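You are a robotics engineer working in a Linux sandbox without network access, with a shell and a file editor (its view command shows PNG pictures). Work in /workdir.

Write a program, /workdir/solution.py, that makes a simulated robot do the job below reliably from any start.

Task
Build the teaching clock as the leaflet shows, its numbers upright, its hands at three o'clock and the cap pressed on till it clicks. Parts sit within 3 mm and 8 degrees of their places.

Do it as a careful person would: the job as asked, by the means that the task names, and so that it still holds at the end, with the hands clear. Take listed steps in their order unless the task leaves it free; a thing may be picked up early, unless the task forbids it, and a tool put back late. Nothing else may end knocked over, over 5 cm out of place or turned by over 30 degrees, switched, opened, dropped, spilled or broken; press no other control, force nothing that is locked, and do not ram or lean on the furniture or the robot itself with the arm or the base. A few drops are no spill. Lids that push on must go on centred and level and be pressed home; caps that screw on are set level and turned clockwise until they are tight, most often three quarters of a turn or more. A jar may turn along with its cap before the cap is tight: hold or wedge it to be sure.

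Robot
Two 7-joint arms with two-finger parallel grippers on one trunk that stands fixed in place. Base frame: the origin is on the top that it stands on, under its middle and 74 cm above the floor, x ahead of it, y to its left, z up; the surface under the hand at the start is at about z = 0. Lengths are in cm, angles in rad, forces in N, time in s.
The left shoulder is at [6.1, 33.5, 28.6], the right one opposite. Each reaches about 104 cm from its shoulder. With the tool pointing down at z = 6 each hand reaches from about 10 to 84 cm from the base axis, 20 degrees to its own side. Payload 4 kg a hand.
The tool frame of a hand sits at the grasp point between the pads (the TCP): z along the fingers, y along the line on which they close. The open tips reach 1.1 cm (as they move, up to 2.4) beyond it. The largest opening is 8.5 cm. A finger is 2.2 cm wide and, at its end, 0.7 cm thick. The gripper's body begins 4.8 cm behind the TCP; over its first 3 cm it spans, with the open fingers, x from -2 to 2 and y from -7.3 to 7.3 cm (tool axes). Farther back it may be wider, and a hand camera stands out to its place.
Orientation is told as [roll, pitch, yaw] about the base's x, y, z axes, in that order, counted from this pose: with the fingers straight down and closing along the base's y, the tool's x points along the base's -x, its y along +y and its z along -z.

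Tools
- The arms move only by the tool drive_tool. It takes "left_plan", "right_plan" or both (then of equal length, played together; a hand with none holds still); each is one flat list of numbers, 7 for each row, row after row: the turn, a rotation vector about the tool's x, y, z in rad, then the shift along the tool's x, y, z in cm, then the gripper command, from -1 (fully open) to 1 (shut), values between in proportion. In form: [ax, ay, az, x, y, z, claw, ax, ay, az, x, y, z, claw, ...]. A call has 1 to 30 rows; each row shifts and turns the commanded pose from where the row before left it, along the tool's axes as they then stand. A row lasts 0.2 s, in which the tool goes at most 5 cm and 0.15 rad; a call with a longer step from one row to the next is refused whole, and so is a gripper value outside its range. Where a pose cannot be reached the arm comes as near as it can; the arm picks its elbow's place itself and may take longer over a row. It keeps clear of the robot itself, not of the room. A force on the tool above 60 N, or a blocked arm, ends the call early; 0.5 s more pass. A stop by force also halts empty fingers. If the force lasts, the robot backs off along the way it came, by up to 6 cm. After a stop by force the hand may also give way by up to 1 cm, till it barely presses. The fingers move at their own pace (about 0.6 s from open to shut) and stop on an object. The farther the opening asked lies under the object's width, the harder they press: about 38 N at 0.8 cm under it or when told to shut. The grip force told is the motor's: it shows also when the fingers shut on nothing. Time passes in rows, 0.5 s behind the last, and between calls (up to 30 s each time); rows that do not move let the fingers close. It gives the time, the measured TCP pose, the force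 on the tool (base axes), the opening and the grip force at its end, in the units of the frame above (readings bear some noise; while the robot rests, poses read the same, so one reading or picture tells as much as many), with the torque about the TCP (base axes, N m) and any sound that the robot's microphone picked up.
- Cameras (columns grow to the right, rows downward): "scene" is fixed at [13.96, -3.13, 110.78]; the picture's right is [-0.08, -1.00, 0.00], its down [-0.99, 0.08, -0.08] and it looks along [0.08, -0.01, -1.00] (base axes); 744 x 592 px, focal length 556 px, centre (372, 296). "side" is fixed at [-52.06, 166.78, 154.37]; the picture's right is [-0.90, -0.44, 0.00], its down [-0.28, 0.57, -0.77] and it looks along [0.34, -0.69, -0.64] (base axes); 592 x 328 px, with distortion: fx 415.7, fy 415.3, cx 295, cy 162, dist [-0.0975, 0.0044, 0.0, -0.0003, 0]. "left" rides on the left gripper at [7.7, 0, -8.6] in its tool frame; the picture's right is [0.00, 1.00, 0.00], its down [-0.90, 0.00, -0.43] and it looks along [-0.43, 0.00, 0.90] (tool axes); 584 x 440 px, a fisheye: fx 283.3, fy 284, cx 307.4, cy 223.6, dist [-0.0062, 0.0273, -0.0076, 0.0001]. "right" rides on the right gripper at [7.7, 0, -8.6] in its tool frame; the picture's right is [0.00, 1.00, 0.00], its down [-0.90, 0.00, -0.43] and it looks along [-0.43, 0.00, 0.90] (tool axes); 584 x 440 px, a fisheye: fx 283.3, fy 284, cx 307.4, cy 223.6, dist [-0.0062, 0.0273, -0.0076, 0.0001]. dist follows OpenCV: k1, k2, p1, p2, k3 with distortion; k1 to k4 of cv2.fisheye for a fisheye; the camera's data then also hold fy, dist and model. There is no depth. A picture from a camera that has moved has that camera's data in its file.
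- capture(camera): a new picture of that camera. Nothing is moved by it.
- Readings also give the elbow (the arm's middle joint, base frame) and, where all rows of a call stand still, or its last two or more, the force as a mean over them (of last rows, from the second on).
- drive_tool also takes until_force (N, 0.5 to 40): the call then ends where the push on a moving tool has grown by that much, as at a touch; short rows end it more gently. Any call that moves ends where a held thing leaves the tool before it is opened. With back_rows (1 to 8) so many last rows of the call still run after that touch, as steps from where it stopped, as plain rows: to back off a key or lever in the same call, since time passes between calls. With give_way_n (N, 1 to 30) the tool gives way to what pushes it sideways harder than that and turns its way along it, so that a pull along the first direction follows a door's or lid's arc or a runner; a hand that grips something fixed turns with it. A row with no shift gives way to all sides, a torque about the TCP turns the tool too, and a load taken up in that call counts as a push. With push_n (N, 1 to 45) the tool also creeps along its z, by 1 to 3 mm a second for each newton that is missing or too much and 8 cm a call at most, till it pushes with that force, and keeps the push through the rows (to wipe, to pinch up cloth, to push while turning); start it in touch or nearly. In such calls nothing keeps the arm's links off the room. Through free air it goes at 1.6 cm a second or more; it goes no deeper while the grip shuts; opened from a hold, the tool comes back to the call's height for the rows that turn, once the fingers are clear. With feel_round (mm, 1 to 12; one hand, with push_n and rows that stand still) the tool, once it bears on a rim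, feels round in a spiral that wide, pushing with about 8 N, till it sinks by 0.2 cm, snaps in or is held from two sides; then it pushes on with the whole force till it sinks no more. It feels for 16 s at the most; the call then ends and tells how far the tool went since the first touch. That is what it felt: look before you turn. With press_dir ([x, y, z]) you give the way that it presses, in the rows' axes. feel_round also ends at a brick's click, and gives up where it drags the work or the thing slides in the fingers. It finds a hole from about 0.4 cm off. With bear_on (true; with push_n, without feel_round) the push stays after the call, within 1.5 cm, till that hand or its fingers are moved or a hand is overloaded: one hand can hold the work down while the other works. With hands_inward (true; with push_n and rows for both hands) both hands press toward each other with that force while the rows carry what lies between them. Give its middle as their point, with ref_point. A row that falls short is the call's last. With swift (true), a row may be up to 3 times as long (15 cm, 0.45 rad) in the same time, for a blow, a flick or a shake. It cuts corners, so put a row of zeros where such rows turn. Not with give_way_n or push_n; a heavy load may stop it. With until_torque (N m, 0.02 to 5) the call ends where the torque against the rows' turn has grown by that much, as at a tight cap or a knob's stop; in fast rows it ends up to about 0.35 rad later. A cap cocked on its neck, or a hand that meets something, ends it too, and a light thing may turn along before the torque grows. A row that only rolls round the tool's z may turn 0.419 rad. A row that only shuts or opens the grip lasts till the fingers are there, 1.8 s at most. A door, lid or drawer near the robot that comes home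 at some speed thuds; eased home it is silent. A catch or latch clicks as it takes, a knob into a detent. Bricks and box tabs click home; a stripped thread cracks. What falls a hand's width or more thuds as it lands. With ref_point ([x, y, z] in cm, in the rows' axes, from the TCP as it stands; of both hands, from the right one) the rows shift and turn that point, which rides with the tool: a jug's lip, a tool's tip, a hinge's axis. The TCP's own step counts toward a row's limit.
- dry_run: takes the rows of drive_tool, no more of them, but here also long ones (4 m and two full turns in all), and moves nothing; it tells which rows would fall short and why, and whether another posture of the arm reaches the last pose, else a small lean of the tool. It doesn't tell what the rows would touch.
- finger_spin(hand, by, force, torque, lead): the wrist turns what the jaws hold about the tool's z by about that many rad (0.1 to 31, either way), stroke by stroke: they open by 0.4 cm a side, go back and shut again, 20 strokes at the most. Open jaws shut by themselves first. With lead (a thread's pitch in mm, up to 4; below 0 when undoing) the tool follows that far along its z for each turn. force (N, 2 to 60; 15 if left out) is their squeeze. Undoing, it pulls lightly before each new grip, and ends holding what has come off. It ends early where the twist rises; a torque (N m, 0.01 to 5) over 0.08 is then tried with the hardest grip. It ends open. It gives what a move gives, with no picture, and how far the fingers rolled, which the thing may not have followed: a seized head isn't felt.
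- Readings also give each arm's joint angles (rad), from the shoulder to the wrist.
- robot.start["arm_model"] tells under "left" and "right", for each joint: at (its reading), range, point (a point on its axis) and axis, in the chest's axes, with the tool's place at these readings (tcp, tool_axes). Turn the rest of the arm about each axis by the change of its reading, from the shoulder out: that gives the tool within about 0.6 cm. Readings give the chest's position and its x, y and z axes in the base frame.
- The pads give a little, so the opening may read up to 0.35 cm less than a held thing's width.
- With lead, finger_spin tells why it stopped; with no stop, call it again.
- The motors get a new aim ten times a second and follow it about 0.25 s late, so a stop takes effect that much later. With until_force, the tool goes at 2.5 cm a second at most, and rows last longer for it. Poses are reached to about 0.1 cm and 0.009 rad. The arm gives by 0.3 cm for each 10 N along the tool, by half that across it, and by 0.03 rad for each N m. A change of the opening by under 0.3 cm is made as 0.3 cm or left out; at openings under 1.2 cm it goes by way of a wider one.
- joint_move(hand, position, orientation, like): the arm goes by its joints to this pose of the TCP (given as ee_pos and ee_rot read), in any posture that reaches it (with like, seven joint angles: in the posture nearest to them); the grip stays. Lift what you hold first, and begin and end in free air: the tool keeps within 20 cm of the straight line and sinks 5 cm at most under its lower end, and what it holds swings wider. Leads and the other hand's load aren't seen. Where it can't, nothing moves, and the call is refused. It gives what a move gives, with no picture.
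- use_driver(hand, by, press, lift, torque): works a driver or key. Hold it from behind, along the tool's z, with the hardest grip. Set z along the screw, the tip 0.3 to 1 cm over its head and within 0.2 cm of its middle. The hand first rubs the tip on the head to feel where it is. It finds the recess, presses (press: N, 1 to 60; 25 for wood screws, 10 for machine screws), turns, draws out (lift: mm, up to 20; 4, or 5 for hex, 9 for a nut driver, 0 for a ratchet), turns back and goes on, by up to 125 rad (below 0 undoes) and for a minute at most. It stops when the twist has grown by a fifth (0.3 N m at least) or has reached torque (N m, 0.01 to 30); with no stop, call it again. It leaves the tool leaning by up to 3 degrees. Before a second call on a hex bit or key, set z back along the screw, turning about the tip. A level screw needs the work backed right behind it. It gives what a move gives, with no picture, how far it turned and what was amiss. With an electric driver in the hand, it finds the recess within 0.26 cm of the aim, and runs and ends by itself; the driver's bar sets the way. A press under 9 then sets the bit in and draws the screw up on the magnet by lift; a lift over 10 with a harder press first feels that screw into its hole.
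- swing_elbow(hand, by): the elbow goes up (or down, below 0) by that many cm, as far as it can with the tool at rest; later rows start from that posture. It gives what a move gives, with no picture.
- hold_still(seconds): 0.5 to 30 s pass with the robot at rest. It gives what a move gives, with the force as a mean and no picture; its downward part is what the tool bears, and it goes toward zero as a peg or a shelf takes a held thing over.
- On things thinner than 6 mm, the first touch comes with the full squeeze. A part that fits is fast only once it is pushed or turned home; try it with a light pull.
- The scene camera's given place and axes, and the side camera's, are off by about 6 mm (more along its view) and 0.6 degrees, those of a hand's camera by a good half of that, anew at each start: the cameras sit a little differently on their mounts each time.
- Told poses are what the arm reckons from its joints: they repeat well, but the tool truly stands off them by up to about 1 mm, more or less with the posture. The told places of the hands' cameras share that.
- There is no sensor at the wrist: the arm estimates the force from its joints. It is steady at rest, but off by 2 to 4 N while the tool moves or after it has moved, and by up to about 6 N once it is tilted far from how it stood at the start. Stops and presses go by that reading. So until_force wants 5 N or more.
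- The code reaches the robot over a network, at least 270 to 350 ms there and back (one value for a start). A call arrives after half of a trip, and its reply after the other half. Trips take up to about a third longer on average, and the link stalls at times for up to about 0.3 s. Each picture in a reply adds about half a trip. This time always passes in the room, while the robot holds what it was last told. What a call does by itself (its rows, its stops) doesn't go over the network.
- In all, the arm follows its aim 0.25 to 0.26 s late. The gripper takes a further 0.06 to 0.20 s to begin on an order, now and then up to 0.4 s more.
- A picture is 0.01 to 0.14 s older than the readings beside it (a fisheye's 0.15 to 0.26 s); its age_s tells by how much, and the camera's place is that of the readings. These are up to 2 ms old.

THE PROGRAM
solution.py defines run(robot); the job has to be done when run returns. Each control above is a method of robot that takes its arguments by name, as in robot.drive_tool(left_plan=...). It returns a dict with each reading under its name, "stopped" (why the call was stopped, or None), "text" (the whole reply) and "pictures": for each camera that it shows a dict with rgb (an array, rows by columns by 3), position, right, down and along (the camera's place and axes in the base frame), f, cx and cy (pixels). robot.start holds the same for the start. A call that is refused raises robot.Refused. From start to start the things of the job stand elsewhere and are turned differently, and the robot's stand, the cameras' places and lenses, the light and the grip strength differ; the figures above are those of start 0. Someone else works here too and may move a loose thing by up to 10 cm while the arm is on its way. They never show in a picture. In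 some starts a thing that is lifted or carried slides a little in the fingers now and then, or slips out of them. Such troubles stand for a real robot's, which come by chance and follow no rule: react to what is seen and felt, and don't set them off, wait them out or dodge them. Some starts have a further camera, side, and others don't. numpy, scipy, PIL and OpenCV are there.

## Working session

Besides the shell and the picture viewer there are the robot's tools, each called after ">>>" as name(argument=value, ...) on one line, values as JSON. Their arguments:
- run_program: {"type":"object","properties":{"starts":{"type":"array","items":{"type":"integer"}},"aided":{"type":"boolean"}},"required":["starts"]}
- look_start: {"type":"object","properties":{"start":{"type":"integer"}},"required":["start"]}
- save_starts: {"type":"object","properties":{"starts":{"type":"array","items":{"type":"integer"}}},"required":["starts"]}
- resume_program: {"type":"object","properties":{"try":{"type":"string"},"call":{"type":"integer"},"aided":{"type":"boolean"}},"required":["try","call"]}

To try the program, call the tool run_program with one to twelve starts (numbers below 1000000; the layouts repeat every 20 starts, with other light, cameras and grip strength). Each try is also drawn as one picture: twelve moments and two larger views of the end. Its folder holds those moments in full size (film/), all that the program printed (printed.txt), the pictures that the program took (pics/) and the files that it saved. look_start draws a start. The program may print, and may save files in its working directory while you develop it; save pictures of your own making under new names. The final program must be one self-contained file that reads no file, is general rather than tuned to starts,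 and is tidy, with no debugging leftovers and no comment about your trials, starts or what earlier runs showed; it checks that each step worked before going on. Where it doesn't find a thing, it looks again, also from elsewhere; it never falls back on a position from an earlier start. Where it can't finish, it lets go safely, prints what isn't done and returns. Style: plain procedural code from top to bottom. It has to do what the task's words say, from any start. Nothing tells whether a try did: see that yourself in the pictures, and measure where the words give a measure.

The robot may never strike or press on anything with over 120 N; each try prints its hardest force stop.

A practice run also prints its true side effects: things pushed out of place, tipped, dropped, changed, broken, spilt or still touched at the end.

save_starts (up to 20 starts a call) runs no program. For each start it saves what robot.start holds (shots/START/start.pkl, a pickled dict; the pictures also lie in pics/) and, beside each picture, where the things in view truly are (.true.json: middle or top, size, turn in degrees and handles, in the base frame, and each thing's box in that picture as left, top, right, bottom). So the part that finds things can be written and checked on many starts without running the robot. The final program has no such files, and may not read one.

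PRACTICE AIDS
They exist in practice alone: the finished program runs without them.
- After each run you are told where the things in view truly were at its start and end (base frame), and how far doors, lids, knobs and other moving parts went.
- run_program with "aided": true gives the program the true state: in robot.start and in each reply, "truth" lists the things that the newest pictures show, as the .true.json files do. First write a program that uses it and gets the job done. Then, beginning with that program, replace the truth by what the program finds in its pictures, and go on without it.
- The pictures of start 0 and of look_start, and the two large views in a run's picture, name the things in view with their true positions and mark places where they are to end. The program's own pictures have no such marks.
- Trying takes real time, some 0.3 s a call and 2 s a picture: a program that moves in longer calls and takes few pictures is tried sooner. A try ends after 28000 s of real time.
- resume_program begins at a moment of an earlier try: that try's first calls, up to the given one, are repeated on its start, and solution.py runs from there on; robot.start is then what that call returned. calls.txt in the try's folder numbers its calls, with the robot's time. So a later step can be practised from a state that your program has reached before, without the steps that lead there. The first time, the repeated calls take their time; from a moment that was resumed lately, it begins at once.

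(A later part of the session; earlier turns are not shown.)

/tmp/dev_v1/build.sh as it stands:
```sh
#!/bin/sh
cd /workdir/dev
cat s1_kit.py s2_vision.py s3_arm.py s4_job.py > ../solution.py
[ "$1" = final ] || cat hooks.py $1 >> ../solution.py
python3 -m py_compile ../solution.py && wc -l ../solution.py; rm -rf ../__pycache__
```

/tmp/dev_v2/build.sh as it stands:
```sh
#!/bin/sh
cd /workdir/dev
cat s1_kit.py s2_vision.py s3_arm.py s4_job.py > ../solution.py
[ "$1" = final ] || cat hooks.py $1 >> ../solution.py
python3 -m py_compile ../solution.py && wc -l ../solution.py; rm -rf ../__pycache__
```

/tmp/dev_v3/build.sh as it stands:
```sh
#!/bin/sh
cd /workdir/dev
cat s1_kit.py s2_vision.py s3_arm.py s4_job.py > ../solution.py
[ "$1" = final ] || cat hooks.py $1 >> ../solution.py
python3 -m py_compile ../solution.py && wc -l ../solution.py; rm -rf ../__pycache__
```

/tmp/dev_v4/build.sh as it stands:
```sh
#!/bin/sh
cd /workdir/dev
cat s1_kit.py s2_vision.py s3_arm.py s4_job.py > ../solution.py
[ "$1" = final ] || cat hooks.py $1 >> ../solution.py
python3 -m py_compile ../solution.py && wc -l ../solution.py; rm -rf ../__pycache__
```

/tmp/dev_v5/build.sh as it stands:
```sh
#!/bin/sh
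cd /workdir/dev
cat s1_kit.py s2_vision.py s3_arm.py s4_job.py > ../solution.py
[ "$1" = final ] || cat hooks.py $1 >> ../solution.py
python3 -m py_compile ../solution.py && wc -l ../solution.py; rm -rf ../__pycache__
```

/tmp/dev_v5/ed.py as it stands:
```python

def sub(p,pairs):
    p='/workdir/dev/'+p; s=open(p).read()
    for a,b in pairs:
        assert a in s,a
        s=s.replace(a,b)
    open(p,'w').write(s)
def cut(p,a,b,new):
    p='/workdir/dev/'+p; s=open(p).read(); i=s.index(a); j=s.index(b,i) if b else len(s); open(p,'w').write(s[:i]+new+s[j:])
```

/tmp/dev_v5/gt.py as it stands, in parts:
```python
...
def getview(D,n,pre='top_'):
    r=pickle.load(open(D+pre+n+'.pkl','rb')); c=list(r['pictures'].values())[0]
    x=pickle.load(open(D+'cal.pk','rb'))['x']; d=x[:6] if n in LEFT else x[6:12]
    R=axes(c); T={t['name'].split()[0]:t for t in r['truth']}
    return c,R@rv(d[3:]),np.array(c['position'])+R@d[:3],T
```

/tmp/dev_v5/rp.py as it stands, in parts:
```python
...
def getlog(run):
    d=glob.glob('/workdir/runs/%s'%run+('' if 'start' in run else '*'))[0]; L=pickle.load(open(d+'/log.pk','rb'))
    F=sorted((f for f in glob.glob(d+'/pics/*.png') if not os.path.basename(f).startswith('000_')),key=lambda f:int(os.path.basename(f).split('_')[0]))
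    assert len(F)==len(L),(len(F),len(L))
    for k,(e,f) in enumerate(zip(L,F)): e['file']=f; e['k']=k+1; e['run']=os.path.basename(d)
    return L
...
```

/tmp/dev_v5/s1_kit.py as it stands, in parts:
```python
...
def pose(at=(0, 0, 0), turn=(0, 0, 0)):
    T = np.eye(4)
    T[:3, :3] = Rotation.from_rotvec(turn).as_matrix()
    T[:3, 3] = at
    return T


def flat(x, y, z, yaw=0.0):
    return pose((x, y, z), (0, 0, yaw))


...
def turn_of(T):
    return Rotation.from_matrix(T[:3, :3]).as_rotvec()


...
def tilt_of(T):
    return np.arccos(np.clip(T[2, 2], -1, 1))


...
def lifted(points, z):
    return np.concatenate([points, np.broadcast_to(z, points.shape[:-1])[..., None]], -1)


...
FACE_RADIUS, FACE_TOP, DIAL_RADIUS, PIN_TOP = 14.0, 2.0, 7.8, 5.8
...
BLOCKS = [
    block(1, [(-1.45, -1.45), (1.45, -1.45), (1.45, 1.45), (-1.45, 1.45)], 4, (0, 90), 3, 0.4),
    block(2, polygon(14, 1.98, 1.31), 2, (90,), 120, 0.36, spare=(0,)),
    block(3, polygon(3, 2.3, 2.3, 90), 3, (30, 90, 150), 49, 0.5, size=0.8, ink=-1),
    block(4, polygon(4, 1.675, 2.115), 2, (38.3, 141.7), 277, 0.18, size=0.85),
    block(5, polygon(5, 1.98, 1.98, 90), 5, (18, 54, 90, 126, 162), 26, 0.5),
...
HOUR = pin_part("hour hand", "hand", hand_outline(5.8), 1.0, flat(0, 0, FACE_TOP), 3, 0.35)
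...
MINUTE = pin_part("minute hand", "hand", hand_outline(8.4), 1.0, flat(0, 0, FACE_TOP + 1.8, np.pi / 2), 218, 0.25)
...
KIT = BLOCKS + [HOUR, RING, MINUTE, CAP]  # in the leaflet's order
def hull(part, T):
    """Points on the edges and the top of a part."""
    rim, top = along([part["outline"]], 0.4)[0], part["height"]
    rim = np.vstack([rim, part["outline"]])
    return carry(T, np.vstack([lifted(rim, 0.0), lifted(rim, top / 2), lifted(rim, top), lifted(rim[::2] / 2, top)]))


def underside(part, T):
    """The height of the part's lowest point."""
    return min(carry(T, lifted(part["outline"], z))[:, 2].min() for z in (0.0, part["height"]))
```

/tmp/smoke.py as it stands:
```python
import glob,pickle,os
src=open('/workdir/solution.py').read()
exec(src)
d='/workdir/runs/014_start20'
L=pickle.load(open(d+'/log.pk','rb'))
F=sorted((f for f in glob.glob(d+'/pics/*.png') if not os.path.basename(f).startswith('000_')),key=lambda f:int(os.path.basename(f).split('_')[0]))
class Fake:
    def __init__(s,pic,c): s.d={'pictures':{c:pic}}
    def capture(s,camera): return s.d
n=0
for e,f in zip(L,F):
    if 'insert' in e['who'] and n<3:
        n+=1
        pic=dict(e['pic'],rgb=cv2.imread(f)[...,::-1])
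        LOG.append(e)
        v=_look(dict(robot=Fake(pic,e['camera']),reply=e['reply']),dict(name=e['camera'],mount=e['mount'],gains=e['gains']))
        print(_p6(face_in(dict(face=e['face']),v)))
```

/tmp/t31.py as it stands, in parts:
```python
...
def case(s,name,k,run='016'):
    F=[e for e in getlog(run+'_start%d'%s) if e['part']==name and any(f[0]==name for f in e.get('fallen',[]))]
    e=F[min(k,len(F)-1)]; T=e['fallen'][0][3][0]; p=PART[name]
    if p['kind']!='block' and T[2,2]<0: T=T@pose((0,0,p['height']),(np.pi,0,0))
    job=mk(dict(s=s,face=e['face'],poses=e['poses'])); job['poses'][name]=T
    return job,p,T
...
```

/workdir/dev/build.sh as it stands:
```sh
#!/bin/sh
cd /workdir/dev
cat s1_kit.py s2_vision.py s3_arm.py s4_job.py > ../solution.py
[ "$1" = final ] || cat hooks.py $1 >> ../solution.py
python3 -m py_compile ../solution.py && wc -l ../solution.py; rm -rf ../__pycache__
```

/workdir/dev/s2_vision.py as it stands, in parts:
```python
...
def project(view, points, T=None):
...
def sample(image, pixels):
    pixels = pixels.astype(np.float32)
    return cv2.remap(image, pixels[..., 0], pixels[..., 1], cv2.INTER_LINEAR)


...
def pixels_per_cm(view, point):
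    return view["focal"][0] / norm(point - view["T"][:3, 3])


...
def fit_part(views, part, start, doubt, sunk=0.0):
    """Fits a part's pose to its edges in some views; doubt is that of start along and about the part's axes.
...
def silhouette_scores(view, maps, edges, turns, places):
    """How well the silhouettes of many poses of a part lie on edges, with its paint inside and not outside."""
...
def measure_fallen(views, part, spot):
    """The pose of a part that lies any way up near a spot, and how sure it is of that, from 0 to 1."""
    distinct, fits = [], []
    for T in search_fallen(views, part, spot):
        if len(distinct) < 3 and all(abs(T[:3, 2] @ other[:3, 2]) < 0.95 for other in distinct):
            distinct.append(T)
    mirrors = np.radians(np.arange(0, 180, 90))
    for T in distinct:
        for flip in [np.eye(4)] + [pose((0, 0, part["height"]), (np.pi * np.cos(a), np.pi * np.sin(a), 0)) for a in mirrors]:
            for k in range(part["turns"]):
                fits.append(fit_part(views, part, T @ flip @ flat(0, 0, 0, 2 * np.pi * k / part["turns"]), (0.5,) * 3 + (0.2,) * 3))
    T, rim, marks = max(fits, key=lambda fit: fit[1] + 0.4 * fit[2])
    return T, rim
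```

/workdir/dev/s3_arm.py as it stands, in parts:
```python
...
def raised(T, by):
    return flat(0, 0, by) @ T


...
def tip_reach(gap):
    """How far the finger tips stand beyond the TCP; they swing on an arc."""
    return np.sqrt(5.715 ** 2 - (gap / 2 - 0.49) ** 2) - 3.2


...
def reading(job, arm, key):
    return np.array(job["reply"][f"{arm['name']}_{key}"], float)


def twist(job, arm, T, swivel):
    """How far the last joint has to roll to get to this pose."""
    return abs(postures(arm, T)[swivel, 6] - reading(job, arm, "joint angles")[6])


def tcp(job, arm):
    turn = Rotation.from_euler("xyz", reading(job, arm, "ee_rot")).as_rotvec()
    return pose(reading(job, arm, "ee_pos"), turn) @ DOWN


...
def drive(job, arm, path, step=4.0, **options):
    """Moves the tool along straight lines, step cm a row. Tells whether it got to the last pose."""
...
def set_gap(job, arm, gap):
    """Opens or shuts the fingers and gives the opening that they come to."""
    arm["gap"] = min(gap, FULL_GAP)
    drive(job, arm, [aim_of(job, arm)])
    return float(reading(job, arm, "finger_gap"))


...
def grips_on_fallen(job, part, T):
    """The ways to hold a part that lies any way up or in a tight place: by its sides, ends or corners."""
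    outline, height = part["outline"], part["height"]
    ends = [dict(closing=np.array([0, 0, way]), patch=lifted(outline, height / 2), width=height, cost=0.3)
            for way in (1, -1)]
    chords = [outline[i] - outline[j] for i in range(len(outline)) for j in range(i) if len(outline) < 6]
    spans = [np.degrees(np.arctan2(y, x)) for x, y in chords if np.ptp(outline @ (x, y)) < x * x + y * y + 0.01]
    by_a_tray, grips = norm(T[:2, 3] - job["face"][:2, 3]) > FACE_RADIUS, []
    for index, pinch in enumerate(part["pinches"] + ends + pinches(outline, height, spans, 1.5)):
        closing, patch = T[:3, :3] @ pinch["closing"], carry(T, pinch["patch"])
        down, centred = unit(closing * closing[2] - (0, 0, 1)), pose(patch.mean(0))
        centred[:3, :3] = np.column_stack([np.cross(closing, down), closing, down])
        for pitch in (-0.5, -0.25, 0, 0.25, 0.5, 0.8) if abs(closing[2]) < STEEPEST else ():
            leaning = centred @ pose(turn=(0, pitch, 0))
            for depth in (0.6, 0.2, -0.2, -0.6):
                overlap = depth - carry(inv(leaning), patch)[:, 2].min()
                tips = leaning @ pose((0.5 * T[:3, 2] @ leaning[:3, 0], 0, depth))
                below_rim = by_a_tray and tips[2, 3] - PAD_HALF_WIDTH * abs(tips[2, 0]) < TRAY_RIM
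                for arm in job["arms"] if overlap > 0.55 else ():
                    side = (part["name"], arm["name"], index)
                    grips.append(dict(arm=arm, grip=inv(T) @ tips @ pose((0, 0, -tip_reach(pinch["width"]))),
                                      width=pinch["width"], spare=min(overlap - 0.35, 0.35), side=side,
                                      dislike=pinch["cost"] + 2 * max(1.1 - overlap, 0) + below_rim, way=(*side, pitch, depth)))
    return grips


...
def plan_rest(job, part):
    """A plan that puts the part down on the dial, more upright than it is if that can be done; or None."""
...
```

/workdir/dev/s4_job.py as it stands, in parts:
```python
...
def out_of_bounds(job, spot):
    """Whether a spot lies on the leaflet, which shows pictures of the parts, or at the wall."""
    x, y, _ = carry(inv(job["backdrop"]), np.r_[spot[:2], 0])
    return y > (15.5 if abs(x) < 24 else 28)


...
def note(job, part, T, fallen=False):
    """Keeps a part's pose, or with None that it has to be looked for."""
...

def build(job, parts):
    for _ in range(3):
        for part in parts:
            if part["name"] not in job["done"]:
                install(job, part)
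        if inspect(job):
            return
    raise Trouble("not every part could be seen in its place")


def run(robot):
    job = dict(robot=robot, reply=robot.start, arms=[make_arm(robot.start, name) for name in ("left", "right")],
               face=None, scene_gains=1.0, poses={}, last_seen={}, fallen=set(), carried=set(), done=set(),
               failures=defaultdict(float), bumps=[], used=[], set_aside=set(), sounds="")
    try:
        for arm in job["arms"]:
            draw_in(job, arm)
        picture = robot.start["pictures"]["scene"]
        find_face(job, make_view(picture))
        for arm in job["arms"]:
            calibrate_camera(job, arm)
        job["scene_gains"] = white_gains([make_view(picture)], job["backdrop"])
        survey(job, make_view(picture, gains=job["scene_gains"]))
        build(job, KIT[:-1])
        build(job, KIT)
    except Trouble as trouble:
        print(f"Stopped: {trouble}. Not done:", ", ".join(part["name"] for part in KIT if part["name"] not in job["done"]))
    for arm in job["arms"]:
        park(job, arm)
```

```bash
cd /workdir; cp -r dev /tmp/dev_v6; dev/build.sh final; awk 'length>120{print FILENAME": "FNR": "length}' dev/s[1-4]*.py | wc -l; grep -nE '^.{121,}' dev/s[1-4]*.py | cut -c5-175; python3 -m pyflakes solution.py 2>&1 | head
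```

```text
1631 ../solution.py
21
s1_kit.py:136:        middle, half = np.mean([side.mean(0) for side in touched], 0), min(np.ptp(side @ across) for side in touched) / 2
s2_vision.py:409:    groups = [(lifted(rim - out * bevel / 3, z - way * bevel / 3), np.cross(up, lifted(out, 0.0)), lifted(out, 0.0), way * up)
s2_vision.py:411:    groups += [(lifted(outline, z), up, sides, np.roll(sides, 1, 0)) for z in np.arange(0.3, top - part["shoulder"], 0.6)]
s2_vision.py:442:    votes = sum(sample(cv2.GaussianBlur(layer[..., 2], (0, 0), 0.8 * pixels_per_cm(view, cells[312, 6])), project(view, cells))
s2_vision.py:451:        scores = sum(silhouette_scores(view, cv2.GaussianBlur(layer, (0, 0), 10 * spread), edges, turns.as_matrix(), places)
s2_vision.py:467:        for flip in [np.eye(4)] + [pose((0, 0, part["height"]), (np.pi * np.cos(a), np.pi * np.sin(a), 0)) for a in mirrors]:
s2_vision.py:469:                fits.append(fit_part(views, part, T @ flip @ flat(0, 0, 0, 2 * np.pi * k / part["turns"]), (0.5,) * 3 + (0.2,) * 3))
s3_arm.py:252:    dark = cv2.dilate(np.uint8((view["image"].max(2) < 0.3) & (np.ptp(view["image"], axis=2) < 0.08)), None, iterations=2)
s3_arm.py:282:    return [(other, job["poses"][other["name"]]) for other in KIT if other is not part and other["name"] in job["poses"]]
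s3_arm.py:325:                grips.append(dict(arm=arm, grip=tips @ pose((offset, 0, -tip_reach(pinch["width"]))), width=pinch["width"],
s3_arm.py:352:                                      dislike=pinch["cost"] + 2 * max(1.1 - overlap, 0) + below_rim, way=(*side, pitch, depth)))
s3_arm.py:360:    near = [things[(norm(things[:, :2] - T[:2, 3], axis=1) < 18) & (things[:, 2] > underside(part, T) + 0.05)] for T in path]
s3_arm.py:381:        cost = (grip["dislike"] + setbacks + 1.5 * repeats + 4 * slope + lean - 2 * min(low, 0) - 4 * min(room - 0.3, 0) - 3 * leeway
s3_arm.py:382:                - 2 * min(free, 1.0) + 0.08 * twist(job, arm, tools[0], swivel) + 0.03 * norm(start[:3, 3] - arm["shoulder"]))
s3_arm.py:397:    seats = [hull(hand, job["face"] @ hand["seat"]) for hand in (HOUR, MINUTE) if hand["seat"][2, 3] < part["seat"][2, 3]]
s3_arm.py:410:            if (norm(covered - job["face"][:2, 3], axis=1).max() < DIAL_RADIUS + 0.6 and taken.query(covered)[0].min() > 0.8
s3_arm.py:416:    """How a grip can put a part down, with costs: upright or tilted so that it falls upright, on its side, or as it is."""
s4_job.py:127:    above = [other for other in KIT[len(BLOCKS):] if other["name"] in job["done"] and other["seat"][2, 3] > part["seat"][2, 3]]
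s4_job.py:204:            note(job, part, T @ pose((0, 0, part["height"]), (np.pi, 0, 0)) if either_way_up and T[2, 2] < 0 else T, True)
s4_job.py:220:                if name not in job["poses"] and not out_of_bounds(job, patch) and all(norm(patch - p) > 3 for p in searched):
s4_job.py:515:        print(f"Stopped: {trouble}. Not done:", ", ".join(part["name"] for part in KIT if part["name"] not in job["done"]))
python3.13: No module named pyflakes
```

```bash
cd /workdir; python3 - <<'E'
exec(open('/workdir/dev/ed.py').read())
sub('s1_kit.py',[('''        middle, half = np.mean([side.mean(0) for side in touched], 0), min(np.ptp(side @ across) for side in touched) / 2
''','''        middle = np.mean([side.mean(0) for side in touched], 0)
        half = min(np.ptp(side @ across) for side in touched) / 2
''')])
sub('s2_vision.py',[
('''    groups = [(lifted(rim - out * bevel / 3, z - way * bevel / 3), np.cross(up, lifted(out, 0.0)), lifted(out, 0.0), way * up)
''','''    outward = lifted(out, 0.0)
    groups = [(lifted(rim - out * bevel / 3, z - way * bevel / 3), np.cross(up, outward), outward, way * up)
'''),
('''    groups += [(lifted(outline, z), up, sides, np.roll(sides, 1, 0)) for z in np.arange(0.3, top - part["shoulder"], 0.6)]
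''','''    groups += [(lifted(outline, z), up, sides, np.roll(sides, 1, 0))
               for z in np.arange(0.3, top - part["shoulder"], 0.6)]
'''),
('''    votes = sum(sample(cv2.GaussianBlur(layer[..., 2], (0, 0), 0.8 * pixels_per_cm(view, cells[312, 6])), project(view, cells))
                for view, layer in zip(views, layers))
''','''    votes = 0
    for view, layer in zip(views, layers):
        paint = cv2.GaussianBlur(layer[..., 2], (0, 0), 0.8 * pixels_per_cm(view, np.r_[spot, FACE_TOP]))
        votes = votes + sample(paint, project(view, cells))
'''),
('''        scores = sum(silhouette_scores(view, cv2.GaussianBlur(layer, (0, 0), 10 * spread), edges, turns.as_matrix(), places)
                     for view, layer in zip(views, layers))
''','''        blurred = [cv2.GaussianBlur(layer, (0, 0), 10 * spread) for layer in layers]
        scores = sum(silhouette_scores(view, maps, edges, turns.as_matrix(), places)
                     for view, maps in zip(views, blurred))
'''),
('''    mirrors = np.radians(np.arange(0, 180, 90))
    for T in distinct:
        for flip in [np.eye(4)] + [pose((0, 0, part["height"]), (np.pi * np.cos(a), np.pi * np.sin(a), 0)) for a in mirrors]:
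            for k in range(part["turns"]):
                fits.append(fit_part(views, part, T @ flip @ flat(0, 0, 0, 2 * np.pi * k / part["turns"]), (0.5,) * 3 + (0.2,) * 3))
''','''    for T in distinct:
        for flip in (np.eye(4), turned_over(part), turned_over(part) @ flat(0, 0, 0, np.pi)):
            for k in range(part["turns"]):
                guess = T @ flip @ flat(0, 0, 0, 2 * np.pi * k / part["turns"])
                fits.append(fit_part(views, part, guess, (0.5, 0.5, 0.5, 0.2, 0.2, 0.2)))
''')])
sub('s1_kit.py',[('''def underside(part, T):''','''def turned_over(part):
    return pose((0, 0, part["height"]), (np.pi, 0, 0))


def underside(part, T):''')])
sub('s3_arm.py',[
('''    dark = cv2.dilate(np.uint8((view["image"].max(2) < 0.3) & (np.ptp(view["image"], axis=2) < 0.08)), None, iterations=2)
''','''    black = (view["image"].max(2) < 0.3) & (np.ptp(view["image"], axis=2) < 0.08)
    dark = cv2.dilate(np.uint8(black), None, iterations=2)
'''),
('''    return [(other, job["poses"][other["name"]]) for other in KIT if other is not part and other["name"] in job["poses"]]
''','''    """The other parts whose poses are known, with those poses."""
    poses = job["poses"]
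    return [(other, poses[other["name"]]) for other in KIT if other is not part and other["name"] in poses]
'''),
('''                grips.append(dict(arm=arm, grip=tips @ pose((offset, 0, -tip_reach(pinch["width"]))), width=pinch["width"],
                                  spare=0.15 + 0.2 * part["height"], dislike=dislike, side=side, way=(*side, pitch)))
''','''                grips.append(dict(arm=arm, grip=tips @ pose((offset, 0, -tip_reach(pinch["width"]))),
                                  width=pinch["width"], spare=0.15 + 0.2 * part["height"], dislike=dislike,
                                  side=side, way=(*side, pitch)))
'''),
('''                for arm in job["arms"] if overlap > 0.55 else ():
''','''                dislike = pinch["cost"] + 2 * max(1.1 - overlap, 0) + below_rim
                for arm in job["arms"] if overlap > 0.55 else ():
'''),
('''                                      width=pinch["width"], spare=min(overlap - 0.35, 0.35), side=side,
                                      dislike=pinch["cost"] + 2 * max(1.1 - overlap, 0) + below_rim, way=(*side, pitch, depth)))
''','''                                      width=pinch["width"], spare=min(overlap - 0.35, 0.35), dislike=dislike,
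                                      side=side, way=(*side, pitch, depth)))
'''),
('''    near = [things[(norm(things[:, :2] - T[:2, 3], axis=1) < 18) & (things[:, 2] > underside(part, T) + 0.05)] for T in path]
''','''    near = [things[(norm(things[:, :2] - T[:2, 3], axis=1) < 18) & (things[:, 2] > underside(part, T) + 0.05)]
            for T in path]
'''),
('''        cost = (grip["dislike"] + setbacks + 1.5 * repeats + 4 * slope + lean - 2 * min(low, 0) - 4 * min(room - 0.3, 0) - 3 * leeway
                - 2 * min(free, 1.0) + 0.08 * twist(job, arm, tools[0], swivel) + 0.03 * norm(start[:3, 3] - arm["shoulder"]))
''','''        margins = 2 * min(low, 0) + 4 * min(room - 0.3, 0) + 3 * leeway + 2 * min(free, 1.0)
        effort = 0.08 * twist(job, arm, tools[0], swivel) + 0.03 * norm(start[:3, 3] - arm["shoulder"])
        cost = grip["dislike"] + setbacks + 1.5 * repeats + 4 * slope + lean - margins + effort
'''),
('''    seats = [hull(hand, job["face"] @ hand["seat"]) for hand in (HOUR, MINUTE) if hand["seat"][2, 3] < part["seat"][2, 3]]
''','''    seats = [hull(hand, job["face"] @ hand["seat"]) for hand in (HOUR, MINUTE) if lies_over(part, hand)]
'''),
('''            if (norm(covered - job["face"][:2, 3], axis=1).max() < DIAL_RADIUS + 0.6 and taken.query(covered)[0].min() > 0.8
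                    and norm(T[:3, 3] - start[:3, 3]) + 5 * norm(turn_of(inv(start) @ T)) > 3):
''','''            on_dial = norm(covered - job["face"][:2, 3], axis=1).max() < DIAL_RADIUS + 0.6
            change = norm(T[:3, 3] - start[:3, 3]) + 5 * norm(turn_of(inv(start) @ T))
            if on_dial and taken.query(covered)[0].min() > 0.8 and change > 3:
'''),
('''    """How a grip can put a part down, with costs: upright or tilted so that it falls upright, on its side, or as it is."""
''','''    """How a grip can put a part down, with costs: upright, tilted so that it falls upright, on its side, as it is."""
''')])
sub('s1_kit.py',[('''def turned_over(part):''','''def lies_over(part, other):
    """Whether the part's place in the clock is higher up than the other's."""
    return part["seat"][2, 3] > other["seat"][2, 3]


def turned_over(part):''')])
sub('s4_job.py',[
('''    above = [other for other in KIT[len(BLOCKS):] if other["name"] in job["done"] and other["seat"][2, 3] > part["seat"][2, 3]]
''','''    above = [other for other in KIT if other["name"] in job["done"] and lies_over(other, part)]
'''),
('''            note(job, part, T @ pose((0, 0, part["height"]), (np.pi, 0, 0)) if either_way_up and T[2, 2] < 0 else T, True)
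''','''            note(job, part, T @ turned_over(part) if either_way_up and T[2, 2] < 0 else T, fallen=True)
'''),
('''                if name not in job["poses"] and not out_of_bounds(job, patch) and all(norm(patch - p) > 3 for p in searched):
''','''                new = all(norm(patch - earlier) > 3 for earlier in searched)
                if name not in job["poses"] and new and not out_of_bounds(job, patch):
'''),
('''        build(job, KIT[:-1])
        build(job, KIT)
    except Trouble as trouble:
        print(f"Stopped: {trouble}. Not done:", ", ".join(part["name"] for part in KIT if part["name"] not in job["done"]))
''','''        for parts in (BLOCKS, KIT[:-1], KIT):
            build(job, parts)
        print("The clock is built.")
    except (Trouble, robot.Refused) as trouble:
        missing = [part["name"] for part in KIT if part["name"] not in job["done"]]
        print(f"Stopped: {trouble}. Not done: {', '.join(missing)}.")
        for arm in job["arms"]:
            empty_hand(job, arm)
'''),
('''def build(job, parts):
''','''def build(job, parts):
    """Puts these parts in, one after the other, and goes on only once they are all seen in their places."""
'''),
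('''def run(robot):''','''def empty_hand(job, arm):
    """Lowers whatever the fingers still hold till it touches, and lets go of it."""
    gap = float(reading(job, arm, "finger_gap"))
    if arm["gap"] == 0 and gap > 0.5:
        here = tcp(job, arm)
        drive(job, arm, [raised(here, min(2 - here[2, 3], 0))], step=0.4, until_force=6)
        set_gap(job, arm, gap + 0.8)


def run(robot):''')])
E
dev/build.sh final; grep -nE '^.{121,}' dev/s[1-4]*.py | cut -c5-175
python3 - <<'E'
import ast,re,collections
s=open('/workdir/solution.py').read(); t=ast.parse(s)
names=collections.Counter(n.id for n in ast.walk(t) if isinstance(n,ast.Name) and isinstance(n.ctx,ast.Load))
print([n.name for n in t.body if isinstance(n,ast.FunctionDef) and not names[n.name]])
print([x.id for n in t.body if isinstance(n,ast.Assign) for x in ast.walk(n.targets[0]) if isinstance(x,ast.Name) and not names[x.id]])
import builtins
top={n.name for n in t.body if isinstance(n,(ast.FunctionDef,ast.ClassDef))}|{x.id for n in t.body if isinstance(n,ast.Assign) for x in ast.walk(n.targets[0]) if isinstance(x,ast.Name)}|{(a.asname or a.name) for n in t.body if isinstance(n,(ast.Import,ast.ImportFrom)) for a in n.names}|set(dir(builtins))
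for f in t.body:
    if isinstance(f,ast.FunctionDef):
        st={n.id for n in ast.walk(f) if isinstance(n,ast.Name) and isinstance(n.ctx,ast.Store)}|{a.arg for n in ast.walk(f) if isinstance(n,ast.arguments) for a in n.args+([n.vararg] if n.vararg else [])+([n.kwarg] if n.kwarg else [])}|{n.name for n in ast.walk(f) if isinstance(n,(ast.FunctionDef,ast.ExceptHandler)) and n is not f}
        ld={n.id for n in ast.walk(f) if isinstance(n,ast.Name) and isinstance(n.ctx,ast.Load)}
        if st-ld-{'_'} or ld-st-top: print(f.name,'unused',st-ld-{'_'},'undef',ld-st-top)
E
```

```text
1669 ../solution.py
['run']
[]
measure_fallen unused {'marks'} undef set()
swing unused {None} undef set()
```

```bash
cd /workdir; python3 - <<'E'
exec(open('/workdir/dev/ed.py').read())
sub('s2_vision.py',[('''    T, rim, marks = max(fits, key=lambda fit: fit[1] + 0.4 * fit[2])
    return T, rim''','''    return max(fits, key=lambda fit: fit[1] + 0.4 * fit[2])[:2]''')])
E
dev/build.sh; cat > /tmp/t34.py <<'E'
exec(open('/workdir/dev/tv.py').read()[:0]+open('/tmp/t31.py').read().split("if __name__=='__main__':")[0])
for s,name in ((3,'block 6'),(7,'block 9'),(9,'block 3')):
    job,part,start=case(s,name,1); t0=time.time()
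    pl=plan_rest(job,part); print(name,pl['way'][1:],round(np.degrees(tilt_of(pl['goal']))),round(pl['cost'],1),round(time.time()-t0))
L=getlog('016_start3'); e=[e for e in L if e.get('fallen')][0]; k=e['k']
V=[getview(x) for x in L[k-4:k]]; n,spot,_,r=e['fallen'][0]
T,sure=measure_fallen(V,PART[n],spot); print(n,p6(T),sure,p6(r[0]),r[1])
E
cat dev/tv.py | head -5; python3 /tmp/t34.py; python3 /tmp/smoke.py
```

```text
1747 ../solution.py
import sys,pickle,time,json,glob; sys.path.insert(0,'/workdir/dev')
exec(open('/workdir/dev/s1_kit.py').read()); exec(open('/workdir/dev/s2_vision.py').read())
from mont import mont,load
np.set_printoptions(precision=3,suppress=True,linewidth=170)
NAMES=['square','oval','triangle','diamond','pentagon','trapezium','oblong','octagon','half-round','slanted','hexagon','round','hour','spacer','minute','cap']
block 6 ('left', 4, -0.25, -0.6) 32 3.1 2
block 9 ('left', 4, -0.25, -0.2) 32 3.7 2
block 3 ('right', 6, -0.25, -0.6) 32 2.7 1
block 2 [ 38.074  25.668   1.176  26.277 113.026 115.73 ] 0.8348765432098766 [ 38.074  25.668   1.176  26.277 113.026 115.73 ] 0.8348765432098766Traceback (most recent call last):
  File "/tmp/smoke.py", line 16, in <module>
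    v=_look(dict(robot=Fake(pic,e['camera']),reply=e['reply']),dict(name=e['camera'],mount=e['mount'],gains=e['gains']))
      ^^^^^
NameError: name '_look' is not defined. Did you mean: 'look'?
```

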